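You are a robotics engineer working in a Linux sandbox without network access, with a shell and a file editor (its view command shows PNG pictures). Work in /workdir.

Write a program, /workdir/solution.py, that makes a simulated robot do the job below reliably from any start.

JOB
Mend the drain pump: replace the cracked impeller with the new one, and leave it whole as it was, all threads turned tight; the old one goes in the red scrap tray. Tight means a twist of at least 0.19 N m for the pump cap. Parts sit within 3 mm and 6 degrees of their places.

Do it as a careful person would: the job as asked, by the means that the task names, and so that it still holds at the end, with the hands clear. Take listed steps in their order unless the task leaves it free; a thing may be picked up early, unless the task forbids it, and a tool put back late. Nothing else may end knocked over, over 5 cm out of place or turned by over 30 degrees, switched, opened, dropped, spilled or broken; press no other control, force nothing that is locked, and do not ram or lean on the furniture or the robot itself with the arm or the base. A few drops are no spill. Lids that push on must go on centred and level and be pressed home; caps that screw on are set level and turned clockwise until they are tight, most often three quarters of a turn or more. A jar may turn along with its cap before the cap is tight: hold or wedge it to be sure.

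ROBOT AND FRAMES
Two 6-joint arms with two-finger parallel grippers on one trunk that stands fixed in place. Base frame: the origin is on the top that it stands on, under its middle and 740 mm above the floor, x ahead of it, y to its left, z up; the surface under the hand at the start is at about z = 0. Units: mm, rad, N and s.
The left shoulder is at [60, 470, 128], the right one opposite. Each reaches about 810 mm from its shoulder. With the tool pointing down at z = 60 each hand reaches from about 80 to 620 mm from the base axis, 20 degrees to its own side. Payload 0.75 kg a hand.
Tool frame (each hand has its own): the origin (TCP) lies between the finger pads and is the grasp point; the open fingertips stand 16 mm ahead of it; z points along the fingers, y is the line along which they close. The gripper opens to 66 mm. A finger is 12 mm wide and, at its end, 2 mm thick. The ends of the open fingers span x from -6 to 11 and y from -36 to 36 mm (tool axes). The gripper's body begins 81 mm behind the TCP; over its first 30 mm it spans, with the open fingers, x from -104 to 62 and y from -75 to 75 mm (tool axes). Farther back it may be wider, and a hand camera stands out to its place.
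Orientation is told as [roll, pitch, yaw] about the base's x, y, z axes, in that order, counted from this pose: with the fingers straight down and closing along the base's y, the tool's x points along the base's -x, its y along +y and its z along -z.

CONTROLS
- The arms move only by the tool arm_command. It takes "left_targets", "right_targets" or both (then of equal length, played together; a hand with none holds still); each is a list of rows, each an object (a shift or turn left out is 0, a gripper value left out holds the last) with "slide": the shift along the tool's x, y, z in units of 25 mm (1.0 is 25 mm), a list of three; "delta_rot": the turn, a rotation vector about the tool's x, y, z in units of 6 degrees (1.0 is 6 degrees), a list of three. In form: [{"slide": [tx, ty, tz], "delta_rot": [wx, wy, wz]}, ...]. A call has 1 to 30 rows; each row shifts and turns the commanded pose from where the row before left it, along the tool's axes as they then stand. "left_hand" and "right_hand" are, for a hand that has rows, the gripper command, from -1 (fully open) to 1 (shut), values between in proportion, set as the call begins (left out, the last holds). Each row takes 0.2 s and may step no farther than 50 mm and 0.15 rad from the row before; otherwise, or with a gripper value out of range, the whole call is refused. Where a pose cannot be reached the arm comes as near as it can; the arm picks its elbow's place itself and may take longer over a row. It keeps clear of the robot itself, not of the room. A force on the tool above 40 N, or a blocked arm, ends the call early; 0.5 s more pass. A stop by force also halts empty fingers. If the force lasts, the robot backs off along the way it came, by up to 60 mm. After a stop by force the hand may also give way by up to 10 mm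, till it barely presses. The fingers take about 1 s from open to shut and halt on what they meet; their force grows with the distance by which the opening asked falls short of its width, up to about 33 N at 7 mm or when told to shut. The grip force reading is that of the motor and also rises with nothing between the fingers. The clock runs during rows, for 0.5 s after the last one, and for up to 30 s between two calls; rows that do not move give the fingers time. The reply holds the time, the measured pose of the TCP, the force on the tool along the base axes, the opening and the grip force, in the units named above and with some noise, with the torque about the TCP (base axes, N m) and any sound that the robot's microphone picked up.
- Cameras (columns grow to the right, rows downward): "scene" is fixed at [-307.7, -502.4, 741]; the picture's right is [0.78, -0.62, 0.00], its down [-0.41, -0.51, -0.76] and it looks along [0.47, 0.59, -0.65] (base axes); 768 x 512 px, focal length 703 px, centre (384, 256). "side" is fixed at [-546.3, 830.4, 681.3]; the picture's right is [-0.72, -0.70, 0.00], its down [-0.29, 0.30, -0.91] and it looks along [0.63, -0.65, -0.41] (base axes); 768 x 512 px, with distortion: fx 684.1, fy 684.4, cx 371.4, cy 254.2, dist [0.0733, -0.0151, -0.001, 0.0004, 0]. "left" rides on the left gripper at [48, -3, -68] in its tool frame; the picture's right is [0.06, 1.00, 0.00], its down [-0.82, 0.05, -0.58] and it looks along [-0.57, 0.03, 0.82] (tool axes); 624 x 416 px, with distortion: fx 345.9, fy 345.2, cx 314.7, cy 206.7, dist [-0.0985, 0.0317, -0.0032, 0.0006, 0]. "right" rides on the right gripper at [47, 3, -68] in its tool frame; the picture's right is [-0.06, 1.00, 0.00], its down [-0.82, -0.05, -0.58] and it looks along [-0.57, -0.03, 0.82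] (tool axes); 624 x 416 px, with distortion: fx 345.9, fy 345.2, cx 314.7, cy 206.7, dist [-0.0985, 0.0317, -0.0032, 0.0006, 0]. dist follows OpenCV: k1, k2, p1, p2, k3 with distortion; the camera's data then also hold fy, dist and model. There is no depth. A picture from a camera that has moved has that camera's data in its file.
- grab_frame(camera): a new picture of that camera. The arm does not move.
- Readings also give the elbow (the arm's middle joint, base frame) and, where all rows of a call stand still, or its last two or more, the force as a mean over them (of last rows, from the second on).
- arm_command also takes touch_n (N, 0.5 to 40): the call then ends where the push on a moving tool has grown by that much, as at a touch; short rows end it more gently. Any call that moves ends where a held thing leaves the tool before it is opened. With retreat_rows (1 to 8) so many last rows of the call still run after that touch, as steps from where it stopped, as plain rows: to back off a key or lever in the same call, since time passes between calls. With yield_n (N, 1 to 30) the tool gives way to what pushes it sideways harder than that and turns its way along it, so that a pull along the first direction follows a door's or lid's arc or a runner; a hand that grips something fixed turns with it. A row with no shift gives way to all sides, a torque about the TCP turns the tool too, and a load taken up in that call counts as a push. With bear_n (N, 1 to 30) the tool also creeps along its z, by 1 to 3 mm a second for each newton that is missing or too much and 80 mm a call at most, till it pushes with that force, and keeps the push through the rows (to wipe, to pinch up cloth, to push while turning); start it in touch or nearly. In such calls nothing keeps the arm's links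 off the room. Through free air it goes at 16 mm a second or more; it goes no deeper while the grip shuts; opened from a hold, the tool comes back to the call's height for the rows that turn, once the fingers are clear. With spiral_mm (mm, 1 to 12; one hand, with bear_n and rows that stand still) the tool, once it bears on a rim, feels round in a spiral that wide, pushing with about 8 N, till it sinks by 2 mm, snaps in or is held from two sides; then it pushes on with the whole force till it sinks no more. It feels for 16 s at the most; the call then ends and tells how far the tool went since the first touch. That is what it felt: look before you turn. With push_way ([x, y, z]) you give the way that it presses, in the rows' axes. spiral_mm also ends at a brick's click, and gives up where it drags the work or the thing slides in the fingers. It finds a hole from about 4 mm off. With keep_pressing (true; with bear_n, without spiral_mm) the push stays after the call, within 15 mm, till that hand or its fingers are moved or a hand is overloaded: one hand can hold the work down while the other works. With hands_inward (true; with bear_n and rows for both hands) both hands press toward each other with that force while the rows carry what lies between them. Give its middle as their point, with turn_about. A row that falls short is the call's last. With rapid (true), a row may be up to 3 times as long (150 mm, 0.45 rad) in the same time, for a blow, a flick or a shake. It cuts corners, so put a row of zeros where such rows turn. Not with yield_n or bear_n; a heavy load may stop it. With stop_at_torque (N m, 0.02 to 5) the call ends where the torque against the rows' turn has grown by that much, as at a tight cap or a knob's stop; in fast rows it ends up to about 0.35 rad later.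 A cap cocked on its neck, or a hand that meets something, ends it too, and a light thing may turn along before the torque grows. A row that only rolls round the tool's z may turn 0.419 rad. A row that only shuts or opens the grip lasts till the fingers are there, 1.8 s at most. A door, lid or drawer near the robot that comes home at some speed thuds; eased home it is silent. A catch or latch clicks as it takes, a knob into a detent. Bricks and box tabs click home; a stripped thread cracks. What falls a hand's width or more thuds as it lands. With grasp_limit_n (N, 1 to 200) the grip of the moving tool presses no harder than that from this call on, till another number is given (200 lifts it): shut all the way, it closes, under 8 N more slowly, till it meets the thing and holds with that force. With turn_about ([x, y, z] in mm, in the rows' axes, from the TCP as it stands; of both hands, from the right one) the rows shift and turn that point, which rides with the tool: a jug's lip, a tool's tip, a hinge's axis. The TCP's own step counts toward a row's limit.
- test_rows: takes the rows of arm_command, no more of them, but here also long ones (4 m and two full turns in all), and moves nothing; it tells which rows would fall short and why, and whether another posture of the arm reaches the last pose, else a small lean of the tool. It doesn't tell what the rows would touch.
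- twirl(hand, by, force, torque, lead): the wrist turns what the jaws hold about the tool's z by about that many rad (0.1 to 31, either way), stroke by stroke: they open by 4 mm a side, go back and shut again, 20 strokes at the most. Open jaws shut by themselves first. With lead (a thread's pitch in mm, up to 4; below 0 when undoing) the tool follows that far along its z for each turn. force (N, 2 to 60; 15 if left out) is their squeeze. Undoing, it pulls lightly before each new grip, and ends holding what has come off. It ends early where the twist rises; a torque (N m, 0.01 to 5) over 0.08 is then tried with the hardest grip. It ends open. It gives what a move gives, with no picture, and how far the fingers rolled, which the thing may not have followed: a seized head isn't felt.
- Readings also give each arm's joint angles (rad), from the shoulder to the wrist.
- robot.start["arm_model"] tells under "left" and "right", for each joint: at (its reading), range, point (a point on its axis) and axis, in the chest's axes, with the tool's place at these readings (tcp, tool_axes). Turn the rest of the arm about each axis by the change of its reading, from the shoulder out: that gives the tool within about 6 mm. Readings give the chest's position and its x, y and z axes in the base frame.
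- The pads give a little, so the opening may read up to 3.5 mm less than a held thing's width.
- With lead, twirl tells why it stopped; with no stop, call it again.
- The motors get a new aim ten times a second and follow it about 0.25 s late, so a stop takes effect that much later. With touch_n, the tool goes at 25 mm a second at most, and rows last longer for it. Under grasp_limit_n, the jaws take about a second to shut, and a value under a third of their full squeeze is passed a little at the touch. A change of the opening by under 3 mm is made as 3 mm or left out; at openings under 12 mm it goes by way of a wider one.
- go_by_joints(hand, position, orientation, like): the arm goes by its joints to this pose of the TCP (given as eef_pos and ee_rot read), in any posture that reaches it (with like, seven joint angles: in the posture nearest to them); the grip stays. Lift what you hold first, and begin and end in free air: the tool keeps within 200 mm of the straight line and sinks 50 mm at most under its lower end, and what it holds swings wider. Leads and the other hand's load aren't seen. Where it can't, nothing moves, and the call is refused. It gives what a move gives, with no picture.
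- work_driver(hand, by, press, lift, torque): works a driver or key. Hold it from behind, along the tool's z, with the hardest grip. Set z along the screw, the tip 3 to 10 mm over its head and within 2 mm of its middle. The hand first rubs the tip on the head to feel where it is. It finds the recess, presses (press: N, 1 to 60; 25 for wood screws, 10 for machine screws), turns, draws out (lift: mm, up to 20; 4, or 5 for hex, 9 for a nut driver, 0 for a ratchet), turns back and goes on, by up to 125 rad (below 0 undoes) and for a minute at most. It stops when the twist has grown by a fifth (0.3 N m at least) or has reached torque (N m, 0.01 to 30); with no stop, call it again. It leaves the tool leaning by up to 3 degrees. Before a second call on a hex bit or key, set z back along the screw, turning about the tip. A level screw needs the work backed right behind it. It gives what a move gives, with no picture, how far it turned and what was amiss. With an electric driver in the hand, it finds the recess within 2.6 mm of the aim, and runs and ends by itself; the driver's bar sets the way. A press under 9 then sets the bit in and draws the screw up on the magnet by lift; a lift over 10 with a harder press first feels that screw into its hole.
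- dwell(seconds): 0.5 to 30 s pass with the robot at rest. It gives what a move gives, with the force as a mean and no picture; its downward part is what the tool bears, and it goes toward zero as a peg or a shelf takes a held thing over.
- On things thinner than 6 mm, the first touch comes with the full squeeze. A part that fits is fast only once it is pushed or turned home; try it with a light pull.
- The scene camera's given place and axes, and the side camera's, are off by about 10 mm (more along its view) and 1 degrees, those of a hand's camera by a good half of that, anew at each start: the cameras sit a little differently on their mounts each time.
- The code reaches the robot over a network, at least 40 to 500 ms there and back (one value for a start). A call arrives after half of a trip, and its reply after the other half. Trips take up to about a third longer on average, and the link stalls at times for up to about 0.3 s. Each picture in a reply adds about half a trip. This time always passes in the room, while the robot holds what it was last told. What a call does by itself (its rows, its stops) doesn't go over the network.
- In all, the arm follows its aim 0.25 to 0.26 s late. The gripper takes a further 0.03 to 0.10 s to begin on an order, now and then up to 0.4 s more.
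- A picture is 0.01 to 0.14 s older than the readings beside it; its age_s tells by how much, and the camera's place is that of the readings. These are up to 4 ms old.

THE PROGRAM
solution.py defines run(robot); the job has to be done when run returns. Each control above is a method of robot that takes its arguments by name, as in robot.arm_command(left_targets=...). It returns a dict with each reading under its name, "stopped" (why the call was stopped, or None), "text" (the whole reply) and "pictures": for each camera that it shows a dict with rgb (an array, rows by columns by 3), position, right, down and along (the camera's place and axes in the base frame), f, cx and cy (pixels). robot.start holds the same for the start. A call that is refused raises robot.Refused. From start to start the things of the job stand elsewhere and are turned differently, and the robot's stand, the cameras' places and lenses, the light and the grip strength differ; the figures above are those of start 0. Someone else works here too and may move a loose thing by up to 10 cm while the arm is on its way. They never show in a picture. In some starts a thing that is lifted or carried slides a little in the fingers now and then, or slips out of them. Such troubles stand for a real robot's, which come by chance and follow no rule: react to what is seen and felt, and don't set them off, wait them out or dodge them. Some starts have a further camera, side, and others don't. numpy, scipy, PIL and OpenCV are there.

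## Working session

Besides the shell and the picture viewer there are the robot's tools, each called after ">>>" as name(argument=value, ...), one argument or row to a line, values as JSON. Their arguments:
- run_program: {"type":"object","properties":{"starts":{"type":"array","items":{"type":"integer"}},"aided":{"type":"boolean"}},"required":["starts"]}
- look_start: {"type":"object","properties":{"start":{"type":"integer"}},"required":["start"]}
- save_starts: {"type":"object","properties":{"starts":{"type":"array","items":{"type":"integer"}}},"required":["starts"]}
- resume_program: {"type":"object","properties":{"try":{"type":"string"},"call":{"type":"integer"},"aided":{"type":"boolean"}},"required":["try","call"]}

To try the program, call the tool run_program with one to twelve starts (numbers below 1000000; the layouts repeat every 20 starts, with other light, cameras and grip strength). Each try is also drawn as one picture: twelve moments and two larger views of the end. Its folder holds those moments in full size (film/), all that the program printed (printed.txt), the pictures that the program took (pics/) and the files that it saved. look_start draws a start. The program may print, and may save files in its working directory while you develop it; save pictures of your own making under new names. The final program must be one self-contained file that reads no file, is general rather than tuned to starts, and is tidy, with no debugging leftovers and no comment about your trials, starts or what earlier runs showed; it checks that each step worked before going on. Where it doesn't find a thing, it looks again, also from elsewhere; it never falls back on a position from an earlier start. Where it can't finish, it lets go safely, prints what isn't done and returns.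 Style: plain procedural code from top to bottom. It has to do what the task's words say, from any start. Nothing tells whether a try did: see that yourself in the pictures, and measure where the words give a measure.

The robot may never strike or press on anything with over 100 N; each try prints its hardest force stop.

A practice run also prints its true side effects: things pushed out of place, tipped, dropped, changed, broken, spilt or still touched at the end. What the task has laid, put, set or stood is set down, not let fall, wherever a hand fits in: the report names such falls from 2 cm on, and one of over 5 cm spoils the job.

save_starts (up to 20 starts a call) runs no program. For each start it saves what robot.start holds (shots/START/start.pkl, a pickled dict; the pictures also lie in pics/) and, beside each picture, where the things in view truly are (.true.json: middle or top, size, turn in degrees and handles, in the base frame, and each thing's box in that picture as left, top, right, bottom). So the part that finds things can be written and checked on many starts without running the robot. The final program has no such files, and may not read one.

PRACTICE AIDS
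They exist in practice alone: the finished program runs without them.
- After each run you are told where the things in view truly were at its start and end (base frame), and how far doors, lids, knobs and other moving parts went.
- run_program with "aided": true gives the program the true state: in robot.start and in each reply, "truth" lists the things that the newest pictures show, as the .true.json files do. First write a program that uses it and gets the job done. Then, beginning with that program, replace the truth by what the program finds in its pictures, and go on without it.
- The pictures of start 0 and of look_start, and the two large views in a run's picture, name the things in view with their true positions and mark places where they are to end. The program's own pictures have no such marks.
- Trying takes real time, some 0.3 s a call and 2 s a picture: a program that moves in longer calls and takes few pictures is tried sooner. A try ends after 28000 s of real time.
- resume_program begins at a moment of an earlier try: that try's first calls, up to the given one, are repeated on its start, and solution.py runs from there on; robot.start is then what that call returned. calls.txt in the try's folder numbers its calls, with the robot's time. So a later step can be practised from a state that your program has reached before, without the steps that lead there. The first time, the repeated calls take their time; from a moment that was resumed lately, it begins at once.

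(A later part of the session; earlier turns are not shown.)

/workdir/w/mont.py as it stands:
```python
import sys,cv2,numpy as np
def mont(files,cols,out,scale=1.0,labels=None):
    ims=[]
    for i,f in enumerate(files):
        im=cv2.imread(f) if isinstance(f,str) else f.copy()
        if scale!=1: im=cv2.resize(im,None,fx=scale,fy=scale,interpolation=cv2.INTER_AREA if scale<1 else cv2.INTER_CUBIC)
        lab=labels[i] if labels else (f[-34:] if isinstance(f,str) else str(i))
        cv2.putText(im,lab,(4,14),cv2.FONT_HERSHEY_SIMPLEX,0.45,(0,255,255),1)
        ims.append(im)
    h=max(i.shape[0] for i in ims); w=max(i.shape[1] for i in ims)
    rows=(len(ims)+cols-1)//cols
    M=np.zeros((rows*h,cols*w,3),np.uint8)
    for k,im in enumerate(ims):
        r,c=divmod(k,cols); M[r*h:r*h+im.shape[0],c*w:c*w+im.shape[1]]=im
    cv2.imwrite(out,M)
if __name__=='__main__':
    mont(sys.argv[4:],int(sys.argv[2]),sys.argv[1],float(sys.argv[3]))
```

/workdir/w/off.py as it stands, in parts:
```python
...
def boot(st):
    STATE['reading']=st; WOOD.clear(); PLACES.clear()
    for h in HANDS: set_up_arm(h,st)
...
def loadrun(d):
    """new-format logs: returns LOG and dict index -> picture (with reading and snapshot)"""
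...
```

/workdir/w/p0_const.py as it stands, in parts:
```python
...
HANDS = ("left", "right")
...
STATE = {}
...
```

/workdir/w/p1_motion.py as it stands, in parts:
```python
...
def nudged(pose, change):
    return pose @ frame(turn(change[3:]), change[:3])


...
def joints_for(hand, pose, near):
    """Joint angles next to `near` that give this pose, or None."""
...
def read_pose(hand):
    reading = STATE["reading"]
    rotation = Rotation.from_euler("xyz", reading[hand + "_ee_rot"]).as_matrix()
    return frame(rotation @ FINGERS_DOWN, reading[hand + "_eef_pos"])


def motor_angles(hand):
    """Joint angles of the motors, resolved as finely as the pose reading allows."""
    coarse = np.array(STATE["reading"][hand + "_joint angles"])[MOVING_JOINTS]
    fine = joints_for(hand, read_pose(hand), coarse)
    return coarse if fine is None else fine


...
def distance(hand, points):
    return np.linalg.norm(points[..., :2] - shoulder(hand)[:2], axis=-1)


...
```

```bash
cd /workdir && cut -c1-230 runs/015_start0/printed.txt | sed -n '/take_strainer_out/,/put_in..strainer/p'; tail -12 runs/015_start0/calls.txt | cut -c1-300
```

```text
[132 t=207] > take_strainer_out[]
  [134 t=208] find_room['left', 'strainer'] [100.76 163.67   0.  ]
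  [137 t=212] find_pump['left'] (260.5 43.9 0.0 | 114.9 tilt 0.0) true(255 39 0 | -66 tilt 0) off=[-0.05 -0.01  0.29 -2.02 -0.23 -1.64]
  [140 t=215] colour_share['strainer'] 0.75
  [140 t=215] find_in_pump['left', 'strainer'] (260.5 43.9 88.0 | 115.4 tilt 0.0)true(255 39 88 | -66 tilt 0)
  [140 t=215] > pick_up['left', 'strainer']
    [143 t=219] move['left']{'step': 30, 'within': 1.5} err [-0.35 -0.46 -0.34 -0.01  0.13  0.09]
    [144 t=220] lower['left'] err [2.19 0.17 3.49 0.09 0.02 0.03]
    [145 t=222] move['left']{'within': 1.0} err [ 0.06  0.42 -2.42 -0.04 -0.27  0.01]
    [146 t=222] take_hold['left', 'strainer', 0.0] tool(261.1 41.9 108.3 | -64.6 tilt 0.1) F=[4.0, -10.5, 0.8] T=[0.16, 0.08, 0.01] op=12.4 tcp in part [-2.09 -0.02 20.28] tilt [ 0.1  -0.04]
    [148 t=224] measure_hold['left'] tcp in part [-2.17  0.01 19.52] tilt [ 0.  -0.1] held(259.7 46.7 142.5 | 115.3 tilt 0.5)true(255 42 141 | -66 tilt 0)
  [148 t=224] > set_down['left']
    [151 t=231] lower['left'] err [-0.26 -0.01 -1.47  0.23 -0.5   0.23]
    [152 t=233] press['left', 3]{'rows': 5} tool(101.1 161.2 20.4 | -82.1 tilt 0.2) F=[0.5, 1.5, 9.0] T=[0.11, 0.12, -0.12] op=12.4 held(100.9 163.4 0.8 | 97.8 tilt 0.2)
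[154 t=238] > scrap_old_impeller[]
  [156 t=240] find_room['left', 'cracked impeller'] [160.54 -56.05   0.  ]
  [159 t=243] find_pump['left'] (260.7 44.0 0.0 | 115.0 tilt 0.0) true(255 39 0 | -66 tilt 0) off=[-0.05 -0.02  0.27 -2.02 -0.19 -1.64]
  [162 t=246] colour_share['cracked impeller'] 0.96
  [162 t=246] find_in_pump['left', 'cracked impeller'] (260.7 44.0 60.0 | 115.8 tilt 0.0)true(255 39 60 | -66 tilt 0)
  [162 t=246] > pick_up['left', 'cracked impeller']
    [165 t=250] move['left']{'step': 30, 'within': 1.5} err [ 0.13  0.06 -0.68 -0.01  0.04  0.37]
    [166 t=252] lower['left'] err [ 1.04  0.62  2.55 -0.04  0.48 -0.14]
    [169 t=255] move['left']{'within': 1.0} err [ 0.55 -0.35 -0.96 -0.22  0.31 -0.04]
    [170 t=256] take_hold['left', 'cracked impeller', 0.0] tool(261.2 41.9 92.3 | -64.1 tilt 0.5) F=[0.6, -3.1, -0.8] T=[-0.16, -0.17, -0.05] op=13.5 tcp in part [-2.16 -0.26 32.3 ] tilt [-0.27 -0.45]
    [172 t=259] measure_hold['left'] tcp in part [-2.46 -0.32 31.48] tilt [-0.58 -0.51] held(259.4 44.9 130.9 | 115.9 tilt 1.0)true(255 40 130 | -66 tilt 1)
  [172 t=259] > set_down['left']
    [175 t=265] lower['left'] err [ 0.39  0.66 -0.29 -0.1  -0.11 -0.3 ]
    [176 t=266] press['left', 3]{'rows': 5} tool(160.9 -59.4 33.2 | -79.4 tilt 1.0) F=[0.7, -1.0, 7.7] T=[0.36, -0.09, 0.0] op=13.5 held(160.1 -57.2 1.7 | 100.5 tilt 0.3)
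  [181 t=276] calibrate_mount['right'] True [ 51.62   2.97 -74.77]
  [184 t=281] find_pump['right'] (260.7 37.4 0.0 | 113.5 tilt 0.0) true(255 39 0 | -66 tilt 0) off=[ 0.   -0.13 -0.1  -0.58 -1.13  0.06]
  [194 t=295] calibrate_arm['right'] (260.5 37.9 0.0 | 114.3 tilt 0.0) true(255 39 0 | -66 tilt 0) off=[ 0.   -0.24  0.05 -0.69 -1.29 -0.76]
  [198 t=299] find_tray['red tray', 'right'] (264.0 -248.0 0.0 | 112.0 tilt 0.0)true(258 -250 0 | -70 tilt 0)
  [203 t=305] colour_share['cracked impeller'] 0.73
  [203 t=305] find_outside['right', 'cracked impeller'] (161.1 -61.3 -0.2 | 7.7 tilt 0.0)true(155 -60 0 | -81 tilt 0)
  [203 t=305] > pick_up['right', 'cracked impeller']
    [205 t=308] move['right']{'step': 30, 'within': 1.5} err [-0.94 -0.57 -0.12  0.   -0.2  -0.34]
    [206 t=310] lower['right'] err [ 3.27  1.87  1.52 -0.11  0.31 -0.01]
    [208 t=312] move['right']{'within': 1.0} err [-0.27 -0.24  0.2  -0.05 -0.14  0.16]
    [209 t=313] take_hold['right', 'cracked impeller', 0.0] tool(160.7 -59.5 33.3 | 97.8 tilt 0.3) F=[2.6, 9.2, 0.1] T=[-0.21, 0.06, 0.03] op=13.5 tcp in part [-0.1   1.81 33.53] tilt [-0.2  -0.16]
    [211 t=317] measure_hold['right'] tcp in part [-0.13  1.21 33.71] tilt [-0.48 -0.12] held(160.7 -63.8 127.5 | 7.5 tilt 1.1)true(155 -62 128 | -81 tilt 1)
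  [211 t=317] > set_down['right']
    [214 t=323] lower['right'] err [-0.89  1.03  1.22 -0.01 -0.09 -0.09]
    [215 t=325] press['right', 3]{'rows': 5} tool(265.1 -247.6 39.7 | 47.5 tilt 0.4) F=[1.3, 0.9, 3.0] T=[-0.13, 0.21, -0.06] op=13.5 held(264.3 -248.7 6.0 | -42.6 tilt 0.1)
  [222 t=334] fit_part['cracked impeller'] NONE
  [226 t=338] fit_part['cracked impeller'] NONE
  [231 t=343] fit_part['cracked impeller'] NONE
  [235 t=347] colour_share['cracked impeller'] 0.67
  [235 t=347] find_outside['right', 'cracked impeller'] (263.9 -249.1 4.6 | -41.6 tilt 0.0)true(258 -248 4 | -131 tilt 0)
  [239 t=351] find_tray['red tray', 'right'] (264.0 -252.0 0.0 | 112.0 tilt 0.0)true(258 -250 0 | -70 tilt 0)
[240 t=354] > put_in['new impeller', 10]
  [243 t=358] find_pump['left'] (260.5 44.0 0.0 | 114.9 tilt 0.0) true(255 39 0 | -66 tilt 0) off=[-0.05 -0.02  0.26 -2.03 -0.17 -1.63]
  [248 t=364] colour_share['new impeller'] 0.99
  [248 t=364] find_outside['left', 'new impeller'] (206.4 299.3 2.4 | -17.5 tilt 0.0)true(204 296 4 | -108 tilt 0)
  [248 t=364] > pick_up['left', 'new impeller']
    [251 t=369] move['left']{'step': 30, 'within': 1.5} err [-1.19  0.03 -0.51 -0.02 -0.04  0.03]
    [252 t=371] lower['left'] err [ 3.39  1.31  2.56 -0.27  0.29 -0.13]
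    [253 t=372] move['left']{'within': 1.0} err [ 0.42  0.21 -0.07  0.21  0.18  0.6 ]
    [254 t=373] take_hold['left', 'new impeller', 0.0] tool(208.7 298.2 34.8 | -17.2 tilt 0.5) F=[1.2, -0.3, 7.2] T=[0.06, 0.18, 0.03] op=13.5 tcp in part [ 2.49 -0.11 32.44] tilt [-0.4   0.21]
    [256 t=376] measure_hold['left'] tcp in part [ 3.02 -0.15 31.11] tilt [-0.68  0.23] held(204.7 302.1 133.7 | -17.7 tilt 0.6)true(203 298 134 | -109 tilt 0)
  [258 t=380] move['left']{'step': 30, 'within': 2.0} err [ 1.42 -0.12 -0.03 -0.2   0.02 -0.23]
  [259 t=380] measure_hold['left'] tcp in part [ 3.03 -0.06 30.86] tilt [-0.81  0.22] held(261.0 42.7 122.2 | -64.5 tilt 0.2)true(256 38 121 | -156 tilt 0)
  [260 t=384] lower['left'] err [ 0.21  0.27  2.28 -0.05  0.02  0.07]
  [261 t=385] move['left']{'within': 0.7} err [-0.1   0.39  0.09 -0.05  0.08  0.17]
  [262 t=388] press['left', 10]{'rows': 15} tool(261.1 40.3 92.2 | -63.9 tilt 1.4) F=[0.4, 1.1, 14.5] T=[0.31, 0.16, -0.02] op=13.5 held(260.0 42.8 61.3 | -64.2 tilt 0.5)
  [267 t=395] find_pump['left'] (260.8 44.4 0.0 | 114.9 tilt 0.0) true(255 39 0 | -66 tilt 0) off=[-0.05 -0.02  0.25 -2.03 -0.15 -1.63]
  [270 t=398] colour_share['new impeller'] 0.75
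  [270 t=398] find_in_pump['left', 'new impeller'] (260.8 44.4 60.0 | 117.2 tilt 0.0)true(255 39 60 | -155 tilt 0)
[270 t=398] > put_in['strainer', 5]
284 413.1 s arm_command
285 414.3 s arm_command
286 418.2 s arm_command
287 418.3 s grab_frame
288 420.6 s arm_command
289 421.6 s arm_command
290 421.8 s grab_frame
291 423.3 s arm_command
292 424.3 s arm_command
293 425.4 s arm_command
294 429.0 s arm_command
295 436.4 s arm_command
```

```bash
cd /workdir && cat > w/b8.py <<'EOF'
exec(open('w/off.py').read())
d=sys.argv[1]
L,P=loadrun(d)
st=L[0][2]; boot(st)
rows=[]
prev=st
for i,(n,kw,r,_) in enumerate(L):
    if n!='arm_command': continue
    for h in HANDS:
        if h+'_targets' in kw:
            STATE['reading']=prev; q0=motor_angles(h); T=read_pose(h); q=q0.copy(); Q=[q]
            for row in kw[h+'_targets']:
                T=nudged(T,np.r_[np.array(row.get('slide',[0,0,0]))*25,np.array(row.get('delta_rot',[0,0,0]))*np.radians(6)]); q=joints_for(h,T,q)
                if q is None: break
                Q.append(q)
            STATE['reading']=r; q1=motor_angles(h)
            if q is not None: rows.append((i,h,'bear' if 'bear_n' in kw else 'touch' if 'touch_n' in kw else 'jaw' if h+'_hand' in kw else '',q-q0,q1-q0,len(kw[h+'_targets']),distance(h,read_pose(h)[:3,3]),read_pose(h)[2,3]))
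    prev=r
np.set_printoptions(precision=1,suppress=True,linewidth=220,formatter={'float':lambda x:'%7.1f'%x})
for x in rows:
    if int(sys.argv[2])<=x[0]<=int(sys.argv[3]): print('%3d %5s %5s n=%2d r=%3d z=%3d'%(x[0],x[1],x[2],x[5],x[6],x[7]),'dq',1000*x[4],'lag',1000*(x[3]-x[4]))
EOF
python3 w/b8.py runs/015_start0 141 176;  python3 w/b8.py runs/015_start0 248 295
```

```text
141  left   jaw n= 1 r=457 z=152 dq [    0.1     3.0    -1.6     0.1     2.5     2.2] lag [   -0.1    -3.0     1.6    -0.1    -2.5    -2.2]
142  left       n= 2 r=471 z=137 dq [   -1.6    58.8   -41.4     0.2   -14.0   -13.2] lag [   -2.8     7.0   -19.0    -0.1     5.9     0.7]
143  left       n= 2 r=473 z=137 dq [    0.0     4.2    -7.4    -0.1     0.8     9.1] lag [    4.8     1.4    -2.9    -0.1     8.8     5.8]
144  left touch n= 6 r=475 z=116 dq [    2.0    23.6    33.8    -1.6   -55.4     1.4] lag [   -0.9    -4.7    25.5     1.5   -19.5    -1.9]
145  left       n= 2 r=473 z=110 dq [   -0.4     0.4    19.5     2.3   -14.9    -1.4] lag [   -4.6   -27.3     0.3     2.3     0.3    -8.6]
146  left   jaw n= 1 r=473 z=109 dq [   -0.1    -1.4     4.9    -0.1    -6.6     0.6] lag [    0.1     1.4    -4.9     0.1     6.6    -0.6]
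147  left       n= 7 r=470 z=163 dq [   -0.4   -32.9  -128.5    -2.6   167.5    -0.3] lag [    0.9     3.8   -22.1    -1.1     9.5     0.7]
149  left       n= 8 r=313 z=171 dq [  306.6  -548.2   700.2    -0.1  -177.1    -1.2] lag [    3.2    12.9     7.8    10.3    -3.4     2.4]
150  left       n= 5 r=313 z= 60 dq [    2.3   155.8   223.8     0.4  -364.3   -12.0] lag [   -2.8    19.9     2.4     3.0     1.5    -0.2]
151  left touch n= 8 r=312 z= 25 dq [    0.2    80.2    44.1    -1.5  -113.6    17.1] lag [   -6.6    -7.9     4.1     5.1    -4.9    -1.9]
152  left  bear n= 5 r=313 z= 21 dq [   -0.8     7.1     6.5     1.4   -19.6    -0.2] lag [    0.8    -7.1    -6.5    -1.4    19.6     0.2]
153  left   jaw n= 1 r=314 z= 21 dq [  -11.9     0.7    -0.1    -1.6    -5.6     4.0] lag [   11.9    -0.7     0.1     1.6     5.6    -4.0]
154  left       n=16 r=309 z=163 dq [    4.6  -234.7  -257.6     7.3   503.5   -17.8] lag [   -5.7   -14.2   -23.1    -3.6     5.4     5.9]
155  left       n= 8 r=488 z=198 dq [  -49.8   619.1  -963.7    -7.5   349.5    15.9] lag [   -1.2    -0.6    28.0    -0.1   -19.2    -2.9]
157  left   jaw n= 1 r=489 z=198 dq [   -0.6    -0.6     1.6    -0.3    -8.0    -0.9] lag [    0.6     0.6    -1.6     0.3     8.0     0.9]
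158  left       n= 6 r=411 z=192 dq [ -255.8  -305.2   481.2    13.6  -182.8   -18.5] lag [    2.8   -19.3     7.0    -4.2    -7.9    -0.8]
160  left       n= 3 r=454 z=163 dq [    4.4   163.3  -140.4    -7.7   -16.2    13.4] lag [    4.0    23.9   -17.4    -5.0     2.8     4.1]
161  left       n= 2 r=458 z=154 dq [    4.0     8.0    20.8    -4.5   -45.7    -1.1] lag [   -3.4    -0.4    15.4     2.3     1.1   -10.2]
163  left   jaw n= 1 r=458 z=153 dq [    0.1    -0.9     3.0    -1.0    -3.0    -2.9] lag [   -0.1     0.9    -3.0     1.0     3.0     2.9]
164  left       n= 2 r=472 z=132 dq [   -5.3    73.0   -44.2     5.9    -7.2     5.7] lag [   -2.4    -2.4    -4.5     0.5    -9.7    13.1]
165  left       n= 2 r=473 z=132 dq [    1.8    -2.0     3.1    -2.4   -12.4    11.7] lag [    3.6     0.1     4.1    -2.7     4.6    -7.5]
166  left touch n= 9 r=474 z= 96 dq [    0.9    24.2    82.9     0.5  -114.9    -8.2] lag [   -0.9     4.3     1.6    -0.7     2.5    -6.4]
167  left       n= 2 r=473 z= 93 dq [   -1.0     4.7     4.7    -4.6     1.7     7.2] lag [   -4.0    -0.1    -3.3     4.1     5.9     2.4]
168  left       n= 2 r=472 z= 93 dq [   -0.1     3.1    -5.0     1.3     9.1    -8.2] lag [    0.2    -3.2    -3.7     4.9    -8.4    -4.3]
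169  left       n= 2 r=474 z= 93 dq [   -2.2    -4.1     6.5     6.7   -17.7    -1.6] lag [    2.4   -20.5     0.8    -4.7     6.1    11.7]
170  left   jaw n= 1 r=473 z= 93 dq [    0.0    -1.1     0.8     4.2     1.0     0.9] lag [   -0.0     1.1    -0.8    -4.2    -1.0    -0.9]
171  left       n= 9 r=473 z=163 dq [    4.8   -37.3  -177.2   -10.1   223.7     9.8] lag [    2.7    -1.2   -12.9    -0.9     8.6    -4.5]
173  left       n= 6 r=536 z=168 dq [  252.3   284.8  -496.7     1.9   195.8   -24.0] lag [   -7.8    30.1   -10.1    14.7     3.0    -3.4]
174  left       n= 5 r=542 z= 76 dq [  -12.4    22.2   267.3     6.8  -290.1     6.5] lag [    0.8   -10.1    35.4     2.3   -22.1     3.5]
175  left touch n= 9 r=539 z= 38 dq [    5.7    22.0    87.5     4.2  -105.2   -10.7] lag [    3.3    -3.9     6.2    -2.0    -4.3    -2.8]
176  left  bear n= 5 r=539 z= 34 dq [   -0.1     1.3    11.3     0.0   -18.7     1.0] lag [    0.1    -1.3   -11.3    -0.0    18.7    -1.0]
249  left   jaw n= 1 r=198 z= 94 dq [    1.4     1.3     3.5    -2.0    -1.7     2.2] lag [   -1.4    -1.3    -3.5     2.0     1.7    -2.2]
250  left       n= 7 r=225 z= 60 dq [    8.0   161.0    -2.6     6.4  -168.3   538.5] lag [    1.8     1.4   -11.1    -4.4    -3.5     6.4]
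251  left       n= 2 r=226 z= 61 dq [   -0.6     0.1    -1.4    -3.7    -5.3     8.4] lag [   -5.7     1.5    -2.8     0.1     2.2    -3.6]
252  left touch n= 6 r=231 z= 39 dq [   -6.4    67.8    27.5     1.1  -102.5   -10.1] lag [    4.3     0.1    17.5    -1.9    -4.9    -0.4]
253  left       n= 2 r=228 z= 36 dq [    8.0     1.4    10.3    -8.3    -5.6    26.2] lag [    0.2    -1.3     1.0     6.2     1.0   -10.4]
254  left   jaw n= 1 r=228 z= 35 dq [    2.6    -0.2     2.3    -2.9    -5.4    -0.6] lag [   -2.6     0.2    -2.3     2.9     5.4     0.6]
255  left       n=15 r=225 z=166 dq [  -10.1  -235.6  -284.4     7.4   522.5   -19.1] lag [   -0.8   -10.3   -15.2     4.6     3.9    -0.9]
257  left       n=10 r=475 z=162 dq [  278.9   839.8  -989.0    -3.0   152.5  -533.1] lag [    1.1     8.5    10.2     3.4   -10.1    -3.8]
258  left       n= 2 r=475 z=154 dq [   -1.1    -5.4    36.8     3.5   -45.4    -5.8] lag [    1.8   -26.9    13.7    -3.6    -7.3     6.2]
260  left touch n=11 r=474 z=111 dq [    1.7    18.2   116.0    -2.6  -136.4     7.6] lag [   -0.4    23.0     6.2    -3.8    -6.8     6.8]
261  left       n= 2 r=474 z=109 dq [    0.2     0.1     7.4    -0.0    -8.6     2.0] lag [   -0.5     1.3    -1.9    -0.9     1.9   -11.2]
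262  left  bear n=15 r=475 z= 93 dq [    1.6    11.0    36.6    -1.0   -55.5    -0.8] lag [   -1.6   -11.0   -36.6     1.0    55.5     0.8]
263  left   jaw n= 1 r=475 z= 90 dq [   -5.9     1.5     6.1    -2.8    -7.2    -9.3] lag [    5.9    -1.5    -6.1     2.8     7.2     9.3]
264  left       n= 9 r=473 z=158 dq [   -0.1   -25.0  -190.2    11.4   248.7     2.1] lag [   -7.1   -25.0   -25.9    -1.1    17.4    -7.0]
265  left   jaw n= 1 r=473 z=162 dq [   -0.2    -0.6    -9.5    -0.0    10.0     0.2] lag [    0.2     0.6     9.5     0.0   -10.0    -0.2]
266  left       n= 4 r=413 z=191 dq [    7.6  -233.9   247.4    -8.6   -28.9    -6.9] lag [   -0.6    -2.5    11.0     1.6    -2.5    -5.8]
268  left       n= 3 r=454 z=163 dq [   -8.1   156.9  -133.8     6.3   -15.0   -10.2] lag [   -2.4    26.4   -21.3     1.1     7.2     3.4]
269  left       n= 2 r=458 z=153 dq [    0.4    11.1    18.3    -0.2   -39.7     8.0] lag [    5.4    -0.8    13.8    -4.7    -0.4     3.7]
271  left   jaw n= 1 r=458 z=153 dq [   -0.1     1.2    -0.9     0.1     1.7    -0.1] lag [    0.1    -1.2     0.9    -0.1    -1.7     0.1]
272  left       n= 2 r=457 z=163 dq [    1.8    -1.4   -33.5    -1.9    42.9     2.5] lag [   -1.9   -25.5    -9.7     2.0     4.2    -2.5]
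273  left       n= 3 r=413 z=194 dq [    0.8  -171.4   146.2    -0.5    10.6   -10.8] lag [   -1.5     0.0    16.1     0.6     1.2    -4.5]
275  left   jaw n= 1 r=413 z=194 dq [    0.0    -0.8     1.1     0.0    -0.3     0.0] lag [   -0.0     0.8    -1.1    -0.0     0.3    -0.0]
276  left       n= 8 r=258 z=203 dq [  310.1  -513.5   543.7    -0.0   -29.6    13.1] lag [   -4.4    14.4    -3.3     5.2    -1.2    -2.9]
278  left       n= 5 r=284 z= 87 dq [    5.7   216.7   198.0    -2.5  -394.1   -17.1] lag [   -2.5    16.3    -3.3     2.7    -6.0     0.6]
280  left   jaw n= 1 r=283 z= 86 dq [   -0.7     2.3     2.5     0.2    -1.8     1.2] lag [    0.7    -2.3    -2.5    -0.2     1.8    -1.2]
281  left       n= 3 r=311 z= 50 dq [    1.4   145.3   -32.3    -0.3  -124.2    11.1] lag [    2.8     5.6   -11.9     2.9    -1.4    12.0]
282  left       n= 2 r=313 z= 50 dq [    0.4     6.7    -6.0     6.2    -0.1     4.7] lag [    2.3    -2.0     1.2    -3.7    -1.2    -1.4]
283  left touch n= 6 r=317 z= 27 dq [    4.0    56.4    19.5    -4.6   -82.8     6.5] lag [   -1.2    -1.7    19.3    -1.6    -7.0    -7.1]
284  left       n= 2 r=314 z= 25 dq [   -0.5    -0.0    10.1     0.5    -6.8   -10.0] lag [   -4.7    -1.6     2.8     4.1     0.1    -5.2]
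285  left   jaw n= 1 r=313 z= 24 dq [    0.4     0.5     5.4     0.1    -7.0     0.1] lag [   -0.4    -0.5    -5.4    -0.1     7.0    -0.1]
286  left       n=16 r=310 z=164 dq [   -3.3  -224.9  -259.7    -0.2   494.6    -2.3] lag [    3.5   -16.7   -17.9     1.4     4.0     1.1]
288  left       n= 8 r=473 z=166 dq [ -315.5   534.6  -718.6     9.7   169.8    -3.3] lag [   -2.1    14.2    11.3   -10.7    -9.8     6.6]
289  left       n= 2 r=474 z=147 dq [   -3.1     4.2    56.2    -5.0   -69.1    -3.5] lag [    0.8    -2.1    18.3    -5.1   -11.8    -6.0]
291  left touch n= 4 r=473 z=134 dq [    0.7     3.2    39.1    -3.7   -38.2    -2.2] lag [   -1.3     3.8    -8.4     3.8     9.4     2.2]
292  left       n= 2 r=471 z=133 dq [   -2.6     4.9    -5.1     5.4    13.9     2.1] lag [    1.2    -1.0    -9.5     1.4     0.5     8.1]
293  left       n= 2 r=473 z=134 dq [    0.6     0.6    -4.0    -2.3    -3.8     7.8] lag [    4.4    -1.5     1.3    -2.1    -4.8    -7.7]
294  left  bear n=15 r=475 z=128 dq [    2.4     3.8    14.3    -0.2   -29.0    -2.6] lag [   -2.4    -3.8   -14.3     0.2    29.0     2.6]
295  left  bear n= 8 r=474 z=122 dq [    0.4     7.3     8.5    -0.6    -6.8    -0.7] lag [   -0.4    -7.3    -8.5     0.6     6.8     0.7]
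```

```bash
cd /workdir && cat w/e10.py | tail -40; cut -c1-200 runs/013_start1/printed.txt | head -90; python3 w/b8.py runs/015_start0 177 240
```

```text
def run(robot):
    robot=Proxy(robot); STATE.update(robot=robot,reading=robot.start)
    for h in HANDS: set_up_arm(h,robot.start)
    h='left'
    try:
        move('right',upright_tool([250,-330,260],0.6))
        move(h,upright_tool([290,40,200],-1.0))
        q0=joints_for(h,upright_tool([290,40,200],-1.0),motor_angles(h))
        def go(dq,hold=0,tag=''):
            a=kinematics(h,q0+np.array(dq)/1000)[0]; send(h,[a]*(1+hold))
            print(tag,STATE['reading']['t'],'cmd',np.array(dq,float),'q',(motor_angles(h)-q0)*1000,'F',STATE['reading'][h+'_wrist_force'])
        tri=list(range(0,30,3))+list(range(30,-30,-3))+list(range(-30,1,3))
        for x in tri: go(x*np.array([0.4,1,1,0.4,1,0.4]),tag='all')
        for x in tri: go(x*np.array([0,0,1,0,0,0]),tag='elb')
        for x in tri[::1]: go(x*np.array([0,0,0,0,0.7,0]),tag='pit')
        for x in (40,-40,25,-25):
            for k in range(5): go(x*np.array([0.4,1,1,0.4,1,0.4]),tag='step')
    finally: savelog()
all 7.3 cmd [0. 0. 0. 0. 0. 0.] q [-0.23  9.8  -6.65 -2.45  4.07 -0.5 ] F [3.4, -7.0, 1.2]
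all 8.1 cmd [1.2 3.  3.  1.2 3.  1.2] q [-0.66  9.31  8.59 -0.87 -3.79  1.24] F [6.0, -8.9, 1.9]
all 8.8 cmd [2.4 6.  6.  2.4 6.  2.4] q [-0.66  9.79  7.26  3.85  5.72  0.75] F [-0.3, -0.4, -2.2]
all 9.6 cmd [3.6 9.  9.  3.6 9.  3.6] q [-0.13  9.23 10.    2.54 11.67  2.13] F [-1.6, 3.0, -2.8]
all 10.3 cmd [ 4.8 12.  12.   4.8 12.   4.8] q [-0.09 10.04  8.67  6.56 11.86  2.63] F [2.2, -4.0, 1.4]
all 11.1 cmd [ 6. 15. 15.  6. 15.  6.] q [ 0.17  9.11 15.05  7.06 13.4   0.95] F [2.1, -4.3, 2.7]
all 11.9 cmd [ 7.2 18.  18.   7.2 18.   7.2] q [ 3.1  10.49 14.55  5.5  16.64  3.7 ] F [2.1, -2.6, 1.4]
all 12.6 cmd [ 8.4 21.  21.   8.4 21.   8.4] q [ 4.12 10.58 15.96  5.14 22.2   4.67] F [-1.0, 1.6, 2.1]
all 13.4 cmd [ 9.6 24.  24.   9.6 24.   9.6] q [ 5.44 13.22 19.56  4.8  23.02  5.92] F [-1.3, 3.1, -0.3]
all 14.1 cmd [10.8 27.  27.  10.8 27.  10.8] q [ 7.78 14.22 23.45  5.37 23.09  8.31] F [-0.2, 0.0, 1.4]
all 14.9 cmd [12. 30. 30. 12. 30. 12.] q [ 7.48 12.96 38.77 11.27 20.57  6.67] F [0.3, -1.3, 1.3]
all 15.7 cmd [10.8 27.  27.  10.8 27.  10.8] q [ 8.21 16.98 33.18  9.93 29.28  7.27] F [-2.3, 6.6, -2.5]
all 16.4 cmd [ 9.6 24.  24.   9.6 24.   9.6] q [ 7.91 16.96 29.28  8.47 28.31  6.8 ] F [-2.8, 7.6, -1.8]
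all 17.1 cmd [ 8.4 21.  21.   8.4 21.   8.4] q [ 5.73 18.6  24.58  9.86 24.23  6.81] F [0.8, -1.9, 1.0]
all 17.9 cmd [ 7.2 18.  18.   7.2 18.   7.2] q [ 5.93 18.53 24.56  5.6  21.68  6.46] F [0.6, -3.1, 0.3]
all 18.7 cmd [ 6. 15. 15.  6. 15.  6.] q [ 4.75 17.62 21.35  6.82 16.66  6.45] F [2.0, -4.3, 0.5]
all 19.4 cmd [ 4.8 12.  12.   4.8 12.   4.8] q [ 1.41 17.85 18.05  6.1  12.77  4.03] F [2.7, -7.3, 1.3]
all 20.2 cmd [3.6 9.  9.  3.6 9.  3.6] q [ 0.76 17.11 18.43  1.68  8.47  3.87] F [-0.4, -0.3, -2.2]
all 20.9 cmd [2.4 6.  6.  2.4 6.  2.4] q [ 0.71 18.15  9.89  1.26 10.98  3.8 ] F [-0.9, 0.6, -3.5]
all 21.7 cmd [1.2 3.  3.  1.2 3.  1.2] q [-0.89 17.53  4.69  2.46  7.68  2.35] F [4.2, -7.9, 0.6]
all 22.4 cmd [0. 0. 0. 0. 0. 0.] q [-0.23 10.41  9.83  1.43 -3.3   3.9 ] F [5.7, -9.8, 2.1]
all 23.3 cmd [-1.2 -3.  -3.  -1.2 -3.  -1.2] q [-2.48  9.61  0.03 -3.43 -2.33  2.17] F [5.4, -10.3, 1.8]
all 24.0 cmd [-2.4 -6.  -6.  -2.4 -6.  -2.4] q [-3.82  9.06 -8.14 -1.84  1.24  2.99] F [-0.5, 0.7, -3.4]
all 24.8 cmd [-3.6 -9.  -9.  -3.6 -9.  -3.6] q [-4.19  5.58 -7.77 -2.58 -4.61  2.55] F [4.6, -8.1, 1.8]
all 25.5 cmd [ -4.8 -12.  -12.   -4.8 -12.   -4.8] q [ -7.64   4.01 -10.87  -3.14  -6.94   1.04] F [3.3, -6.8, -0.1]
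all 26.3 cmd [ -6. -15. -15.  -6. -15.  -6.] q [ -7.38   4.3  -14.33  -6.39  -6.52   0.98] F [1.2, -2.3, -3.2]
all 27.0 cmd [ -7.2 -18.  -18.   -7.2 -18.   -7.2] q [ -7.98  -4.76 -13.97  -5.83 -15.92   0.45] F [4.4, -8.5, 1.5]
all 27.8 cmd [ -8.4 -21.  -21.   -8.4 -21.   -8.4] q [ -9.9   -6.54 -17.54  -6.47 -19.54  -1.53] F [4.8, -9.2, 2.4]
all 28.7 cmd [ -9.6 -24.  -24.   -9.6 -24.   -9.6] q [-11.02 -11.96 -16.82 -11.07 -23.53  -4.03] F [2.7, -5.2, -0.9]
all 29.5 cmd [-10.8 -27.  -27.  -10.8 -27.  -10.8] q [-12.94 -16.11 -19.11 -11.78 -27.07  -5.01] F [4.9, -7.9, 1.9]
all 30.2 cmd [-12. -30. -30. -12. -30. -12.] q [-13.82 -16.34 -21.56 -10.09 -29.54  -5.75] F [3.1, -5.2, -0.9]
all 31.0 cmd [-10.8 -27.  -27.  -10.8 -27.  -10.8] q [-13.86 -18.55 -22.17  -8.39 -30.86  -5.67] F [2.1, -6.6, 0.2]
all 31.7 cmd [ -9.6 -24.  -24.   -9.6 -24.   -9.6] q [-13.61 -19.29 -21.4   -8.91 -28.86 -10.46] F [2.9, -4.7, 0.6]
all 32.5 cmd [ -8.4 -21.  -21.   -8.4 -21.   -8.4] q [-12.72 -20.26 -20.21  -9.28 -20.03 -10.64] F [-1.3, 1.3, -2.6]
all 33.2 cmd [ -7.2 -18.  -18.   -7.2 -18.   -7.2] q [-12.14 -19.14 -18.78  -6.05 -19.8  -10.77] F [0.9, -2.4, -0.2]
all 34.0 cmd [ -6. -15. -15.  -6. -15.  -6.] q [-11.92 -20.68 -15.87  -5.57 -14.19 -10.52] F [-1.4, 1.8, -0.4]
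all 34.8 cmd [ -4.8 -12.  -12.   -4.8 -12.   -4.8] q [ -7.19 -19.46 -16.97  -5.42 -10.3   -7.78] F [-0.9, 1.8, -0.6]
all 35.5 cmd [-3.6 -9.  -9.  -3.6 -9.  -3.6] q [ -7.27 -19.3   -2.75  -5.55 -12.64  -7.82] F [2.6, -4.3, 3.4]
all 36.3 cmd [-2.4 -6.  -6.  -2.4 -6.  -2.4] q [ -7.28 -19.84  -0.61  -0.25 -10.61  -7.34] F [-3.3, 5.0, -1.0]
all 37.0 cmd [-1.2 -3.  -3.  -1.2 -3.  -1.2] q [ -4.98 -14.39  -2.58  -1.72  -3.96   1.83] F [-2.5, 4.3, -0.9]
all 37.8 cmd [0. 0. 0. 0. 0. 0.] q [ -3.82 -10.8   -1.81  -0.89   1.64   1.08] F [-2.7, 5.2, -2.0]
elb 38.5 cmd [0. 0. 0. 0. 0. 0.] q [ -3.64 -11.01  -1.46  -0.89   1.51   1.26] F [-2.0, 5.0, -0.9]
elb 39.3 cmd [0. 0. 3. 0. 0. 0.] q [ -3.45 -11.22   6.23  -2.41   0.17   1.29] F [1.1, -3.5, 2.7]
elb 40.1 cmd [0. 0. 6. 0. 0. 0.] q [-1.66 -9.23  7.68 -2.25 -1.28  3.1 ] F [1.8, -3.6, 3.7]
elb 40.8 cmd [0. 0. 9. 0. 0. 0.] q [ -1.63 -10.04   9.67  -2.17  -1.46   3.15] F [-0.7, 0.4, 0.3]
elb 41.6 cmd [ 0.  0. 12.  0.  0.  0.] q [ -1.54 -10.7   11.07  -2.17  -2.21   3.24] F [0.5, 0.4, 1.4]
elb 42.3 cmd [ 0.  0. 15.  0.  0.  0.] q [-2.29 -9.61 18.02 -1.59 -3.27  2.54] F [2.7, -3.4, 3.1]
elb 43.1 cmd [ 0.  0. 18.  0.  0.  0.] q [-2.62 -9.81 20.39 -1.18 -0.45  2.26] F [-3.6, 7.6, -2.5]
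elb 43.8 cmd [ 0.  0. 21.  0.  0.  0.] q [-1.24 -9.55 21.98 -3.17 -2.13  3.43] F [1.2, -2.7, 3.2]
elb 44.6 cmd [ 0.  0. 24.  0.  0.  0.] q [ -2.28 -10.1   33.64  -1.68  -7.34   2.54] F [3.3, -4.7, 2.7]
elb 45.3 cmd [ 0.  0. 27.  0.  0.  0.] q [-2.41 -8.81 28.96 -1.11  3.02  2.45] F [-4.6, 9.1, -3.5]
elb 46.1 cmd [ 0.  0. 30.  0.  0.  0.] q [-2.45 -8.89 28.76 -1.03  4.29  2.41] F [-2.2, 2.2, 0.6]
elb 46.9 cmd [ 0.  0. 27.  0.  0.  0.] q [-2.36 -8.53 28.52 -1.02  4.18  2.51] F [-2.7, 4.8, -1.7]
elb 47.6 cmd [ 0.  0. 24.  0.  0.  0.] q [-1.68 -6.39 25.32 -0.25  2.16  3.28] F [-0.1, -1.0, 0.2]
elb 48.4 cmd [ 0.  0. 21.  0.  0.  0.] q [-1.68 -6.39 25.32 -0.25  2.16  3.28] F [-2.3, 3.9, -1.5]
elb 49.1 cmd [ 0.  0. 18.  0.  0.  0.] q [-1.66 -7.77 20.48 -0.67  3.4   3.26] F [-4.8, 9.1, -4.2]
elb 49.9 cmd [ 0.  0. 15.  0.  0.  0.] q [-1.65 -6.39 18.55 -2.84  2.13  3.04] F [-0.3, 1.8, 0.2]
elb 50.6 cmd [ 0.  0. 12.  0.  0.  0.] q [-1.57 -7.21 20.2  -3.01 -0.7   3.11] F [-1.4, 4.5, -1.8]
elb 51.4 cmd [0. 0. 9. 0. 0. 0.] q [-2.77 -8.49 20.59  0.82 -2.13  2.31] F [-2.0, 4.2, -1.6]
elb 52.1 cmd [0. 0. 6. 0. 0. 0.] q [-2.57 -7.67 18.91  0.83 -1.28  2.51] F [-5.0, 7.6, -3.5]
elb 52.9 cmd [0. 0. 3. 0. 0. 0.] q [-1.91 -4.59  0.47  0.34  8.11  3.13] F [-5.2, 9.9, -4.4]
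elb 53.6 cmd [0. 0. 0. 0. 0. 0.] q [-1.67 -6.45  4.17 -2.17  0.46  3.1 ] F [0.4, 0.4, 0.5]
elb 54.4 cmd [ 0.  0. -3.  0.  0.  0.] q [-1.67 -6.45  4.17 -2.17  0.46  3.1 ] F [-2.1, 3.1, -1.3]
elb 55.1 cmd [ 0.  0. -6.  0.  0.  0.] q [-1.85 -6.75  3.98 -0.16  0.78  3.14] F [-4.0, 6.8, -2.5]
elb 55.9 cmd [ 0.  0. -9.  0.  0.  0.] q [-1.65 -5.73 -0.36 -0.33  2.11  3.31] F [-3.3, 7.9, -3.4]
elb 56.6 cmd [  0.   0. -12.   0.   0.   0.] q [-2.09 -5.98 -6.32 -0.74  3.32  2.83] F [-3.0, 4.9, -1.4]
elb 57.4 cmd [  0.   0. -15.   0.   0.   0.] q [ -2.5   -5.8  -11.61   1.02   5.29   2.61] F [-2.6, 4.2, -2.4]
elb 58.1 cmd [  0.   0. -18.   0.   0.   0.] q [ -2.24  -5.98 -12.65  -1.16   4.68   2.63] F [-2.9, 7.1, -4.5]
elb 58.9 cmd [  0.   0. -21.   0.   0.   0.] q [ -1.98  -6.2  -17.97  -1.49   6.23   2.84] F [-4.4, 8.6, -4.7]
elb 59.6 cmd [  0.   0. -24.   0.   0.   0.] q [ -2.09  -5.34 -20.04   0.43   6.27   2.94] F [-2.0, 1.8, -0.5]
elb 60.4 cmd [  0.   0. -27.   0.   0.   0.] q [ -2.46  -4.5  -23.38  -0.81   5.87   2.43] F [-4.5, 8.0, -4.7]
elb 61.2 cmd [  0.   0. -30.   0.   0.   0.] q [ -2.15  -4.32 -28.32  -2.15   6.73   2.58] F [-4.7, 8.5, -4.9]
elb 61.9 cmd [  0.   0. -27.   0.   0.   0.] q [ -3.11  -6.43 -29.51  -0.45   5.88   1.81] F [2.2, -2.0, 2.5]
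elb 62.7 cmd [  0.   0. -24.   0.   0.   0.] q [ -2.8   -4.82 -27.81  -0.29   4.55   2.14] F [1.8, -4.3, 3.1]
elb 63.4 cmd [  0.   0. -21.   0.   0.   0.] q [ -1.58  -4.22 -21.42  -2.16  -0.27   3.16] F [2.2, -4.8, 2.7]
elb 64.2 cmd [  0.   0. -18.   0.   0.   0.] q [ -2.08  -4.03 -16.4   -1.9   -2.49   2.71] F [1.4, -3.1, 1.5]
elb 64.9 cmd [  0.   0. -15.   0.   0.   0.] q [-2.53 -4.76 -8.55 -1.56 -5.63  2.3 ] F [4.1, -6.1, 3.7]
elb 65.7 cmd [  0.   0. -12.   0.   0.   0.] q [-2.27 -6.27 -5.77 -2.5  -5.82  3.47] F [-2.4, 4.5, -2.5]
elb 66.4 cmd [ 0.  0. -9.  0.  0.  0.] q [-2.27 -6.27 -5.77 -2.5  -5.82  3.47] F [2.2, -4.1, 2.2]
elb 67.2 cmd [ 0.  0. -6.  0.  0.  0.] q [-2.34 -3.83 -7.81 -2.75  2.83  2.36] F [-2.9, 4.8, -2.0]
elb 67.9 cmd [ 0.  0. -3.  0.  0.  0.] q [-2.26 -4.5  -6.37 -2.75  2.07  2.45] F [0.4, 0.2, 1.2]
elb 68.7 cmd [0. 0. 0. 0. 0. 0.] q [-2.16 -4.31 -5.34 -2.75  0.85  2.55] F [1.7, -2.7, 3.3]
pit 69.5 cmd [0. 0. 0. 0. 0. 0.] q [-2.35 -5.22 -3.19 -2.75 -0.4   2.36] F [0.9, -3.2, 2.9]
pit 70.2 cmd [0.  0.  0.  0.  2.1 0. ] q [-1.25 -5.33  2.35 -4.42 -1.67  3.29] F [1.9, -5.9, 3.2]
pit 71.0 cmd [0.  0.  0.  0.  4.2 0. ] q [-1.66 -3.25 -1.39 -0.25  1.65  3.31] F [-1.3, 1.9, -0.4]
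pit 71.7 cmd [0.  0.  0.  0.  6.3 0. ] q [-2.05 -4.73 -0.64  0.58 12.34  3.02] F [-5.2, 7.9, -3.4]
pit 72.5 cmd [0.  0.  0.  0.  8.4 0. ] q [-2.15 -5.08 -0.41  0.58 12.46  2.92] F [-2.0, 3.6, -1.5]
pit 73.2 cmd [ 0.   0.   0.   0.  10.5  0. ] q [-2.15 -5.08 -0.41  0.58 12.46  2.92] F [-1.8, 2.1, -0.9]
pit 74.0 cmd [ 0.   0.   0.   0.  12.6  0. ] q [-2.15 -5.13  0.01  0.58 12.09  2.92] F [1.0, -3.6, 2.0]
pit 74.7 cmd [ 0.   0.   0.   0.  14.7  0. ] q [-1.64 -4.93  6.76 -1.   10.29  3.24] F [3.4, -6.5, 3.3]
177  left   jaw n= 1 r=539 z= 32 dq [    1.6     2.0     4.5     0.1    -6.4    -3.7] lag [   -1.6    -2.0    -4.5    -0.1     6.4     3.7]
178  left       n=15 r=537 z=163 dq [    3.5   -15.4  -413.0   -12.4   454.4    18.2] lag [    0.8     1.5   -19.1    -1.6     4.6    -3.5]
179  left       n=19 r=233 z=245 dq [-1294.5 -1132.0  1243.7    29.7  -107.9  -474.9] lag [    4.3    -2.8   -13.7   -16.7    10.4    11.4]
180 right   jaw n= 1 r=226 z=250 dq [    0.0     0.0     0.0     0.0     0.0     0.0] lag [    0.0     0.0     0.0     0.0    -0.0     0.0]
182 right   jaw n= 1 r=226 z=250 dq [    0.0     0.0     0.0     0.0     0.0     0.0] lag [    0.0     0.0     0.0     0.0    -0.0     0.0]
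183 right       n=16 r=491 z=178 dq [ 1107.1   942.5  -911.7   -28.5     1.6   458.0] lag [   -4.7     0.4   -18.5    12.8     6.4    -8.5]
185 right       n= 8 r=459 z=164 dq [ -177.3  -131.2   256.6    23.6  -127.0  -873.3] lag [   -0.3   -35.1    29.0     0.6   -15.6     2.5]
186 right       n= 2 r=456 z=148 dq [    5.4    -8.4    66.2    -5.1   -62.6     4.2] lag [    2.9     1.5    -2.9    -1.9     5.3     7.4]
188 right       n= 2 r=454 z=160 dq [   -0.2    -4.6   -33.0     1.2    48.3    -0.8] lag [    0.1    -1.0   -15.7    -1.2     4.9     0.7]
189 right       n=14 r=455 z=165 dq [  343.9    -2.5   -14.4    -8.1     7.5  1762.2] lag [   -7.4    23.2     3.4    14.7    -2.6    -7.1]
190 right       n= 2 r=457 z=152 dq [   -8.6     4.4    37.4     8.4   -49.0    -8.5] lag [   -1.3     5.3    11.0     5.8    -4.9    -4.8]
192 right       n= 2 r=454 z=157 dq [   -0.7    -3.2   -12.4     3.0    24.5    -0.9] lag [    0.8   -22.5   -24.4    -3.1    14.9     0.8]
193 right       n= 8 r=480 z=164 dq [ -169.4    97.7  -177.7     4.4    81.1  -871.1] lag [    4.0    25.4    -1.6    -9.4    -0.1     2.2]
195 right       n= 9 r=345 z=261 dq [ -378.7  -486.5   358.6     2.0   120.9     0.7] lag [   -1.1   -23.8    18.4    -3.5    -0.3    -1.6]
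197 right       n= 5 r=242 z=262 dq [    3.9  -340.5   336.2    -5.1     1.3     0.3] lag [    3.4    12.1     2.4    -2.1    -2.5     1.9]
199 right   jaw n= 1 r=241 z=262 dq [   -1.1     0.4    -1.3     0.0     4.9    -1.0] lag [    1.1    -0.4     1.3    -0.0    -4.9     1.0]
200 right       n= 9 r=370 z=190 dq [  515.1   447.5  -228.7    -4.6  -185.8     1.7] lag [   -3.1     2.9   -13.8     4.8    -4.6    -6.3]
202 right       n= 5 r=390 z= 98 dq [    0.5   115.9   161.2    -0.9  -312.1     0.9] lag [   -5.2     2.9     9.6     6.2     3.5    -1.3]
204 right   jaw n= 1 r=390 z= 97 dq [   -0.7     0.2     3.3     2.1    -3.5    -3.5] lag [    0.7    -0.2    -3.3    -2.1     3.5     3.5]
205 right       n= 5 r=416 z= 56 dq [    1.0   142.8   -62.0    -0.6   -67.7  -364.3] lag [    2.6     0.9    -8.1    -1.7    -2.1    -7.9]
206 right touch n= 6 r=421 z= 32 dq [   -2.4    45.0    16.2     1.6   -70.2    -8.9] lag [   -2.6    -4.9    20.1     2.9    -3.4     1.2]
207 right       n= 2 r=417 z= 30 dq [    2.6    -1.0    12.4     2.5     0.1     1.4] lag [    2.8   -25.6     1.2    -2.9    -3.2     8.0]
208 right       n= 2 r=417 z= 31 dq [   -0.1    -3.8     0.7    -4.7    -0.5    -0.9] lag [   -4.8     0.9     0.2    -0.5    -2.1     0.8]
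209 right   jaw n= 1 r=417 z= 31 dq [   -0.3    -3.8     4.9     0.3    -7.5     0.4] lag [    0.3     3.8    -4.9    -0.3     7.5    -0.4]
210 right       n=15 r=415 z=159 dq [   -1.1  -141.4  -241.4     0.7   397.4     1.7] lag [    0.0     0.1   -18.7     3.8     7.2   -11.2]
212 right       n=10 r=301 z=166 dq [ -501.9  -395.5   464.9    12.8  -101.8   366.1] lag [    6.0    -3.1    15.5   -22.3    -0.1    23.4]
213 right       n= 4 r=297 z= 75 dq [   -1.8   114.8   201.9    -6.9  -299.8     9.1] lag [    7.4    19.0    -0.5    -7.1     0.1     0.7]
214 right touch n= 8 r=296 z= 43 dq [   -0.4    62.1    53.2    -7.5  -117.2    -0.5] lag [    3.5     4.1    -0.3     0.2    -5.3     1.7]
215 right  bear n= 5 r=297 z= 38 dq [    1.1    13.6     4.7     0.1   -18.3    -1.1] lag [   -1.1   -13.6    -4.7    -0.1    18.3     1.1]
216 right   jaw n= 1 r=296 z= 37 dq [    1.4     3.1     2.0    -2.4    -1.1     2.8] lag [   -1.4    -3.1    -2.0     2.4     1.1    -2.8]
217 right       n=14 r=294 z=164 dq [    0.7  -201.7  -247.0     2.5   449.7    -9.0] lag [   -8.0   -10.0   -15.5     5.5     4.4    -4.8]
218 right   jaw n= 1 r=294 z=164 dq [   -0.2     0.2    -0.2    -0.0     0.0    -0.2] lag [    0.2    -0.2     0.2     0.0    -0.0     0.2]
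219 right       n= 3 r=249 z=201 dq [   -8.0  -176.0    39.8     6.9   124.0     9.6] lag [    5.2    -0.5    13.8    -4.2     6.7     4.9]
221 right       n= 5 r=271 z= 97 dq [   15.4   190.8   184.5    -8.2  -350.0   -10.7] lag [    2.0    15.7     6.7     0.8   -16.5    -0.8]
223 right       n= 7 r=253 z=196 dq [ -110.3  -167.5  -188.6     1.9   345.6  -692.7] lag [   -4.9   -10.2   -24.0     5.5    10.5    -9.4]
225 right       n= 5 r=278 z= 96 dq [   57.8   179.6   178.5     0.4  -362.6    51.1] lag [    3.3    19.5     7.7     1.8    -0.3     5.4]
228 right       n= 8 r=278 z=198 dq [  -16.3   -93.7  -263.1     5.8   366.7   638.9] lag [    1.2   -17.5   -11.6    -3.7    -0.0     9.3]
230 right       n= 5 r=271 z= 97 dq [   68.9    71.9   282.1    -5.5  -365.2    20.6] lag [   -1.1    21.9     8.7    -1.0    -2.5   -11.8]
232 right       n= 7 r=254 z=197 dq [ -116.2  -153.4  -202.4     0.8   360.8  -733.6] lag [   -2.6   -17.7   -16.3     1.4    11.1     4.3]
234 right       n= 5 r=279 z= 96 dq [   63.8   180.0   177.9    -0.5  -359.0    76.0] lag [    1.8    10.9    16.9     1.7    -3.9     3.0]
236 right       n= 7 r=303 z=257 dq [   37.4   -14.5  -537.7     3.5   567.4   643.9] lag [    6.1     4.3   -15.7    -0.0    -3.7     3.4]
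238 right       n= 5 r=209 z=265 dq [    4.9  -327.4   260.1    -4.3    32.3     2.8] lag [   -0.8   -18.1    22.7    -1.1     0.4    -2.1]
240 right       n= 7 r=224 z=244 dq [ -710.3    70.2    19.5     4.5   -47.4  -434.1] lag [    0.4    13.8   -18.9    -6.7    -5.9    -2.9]
```

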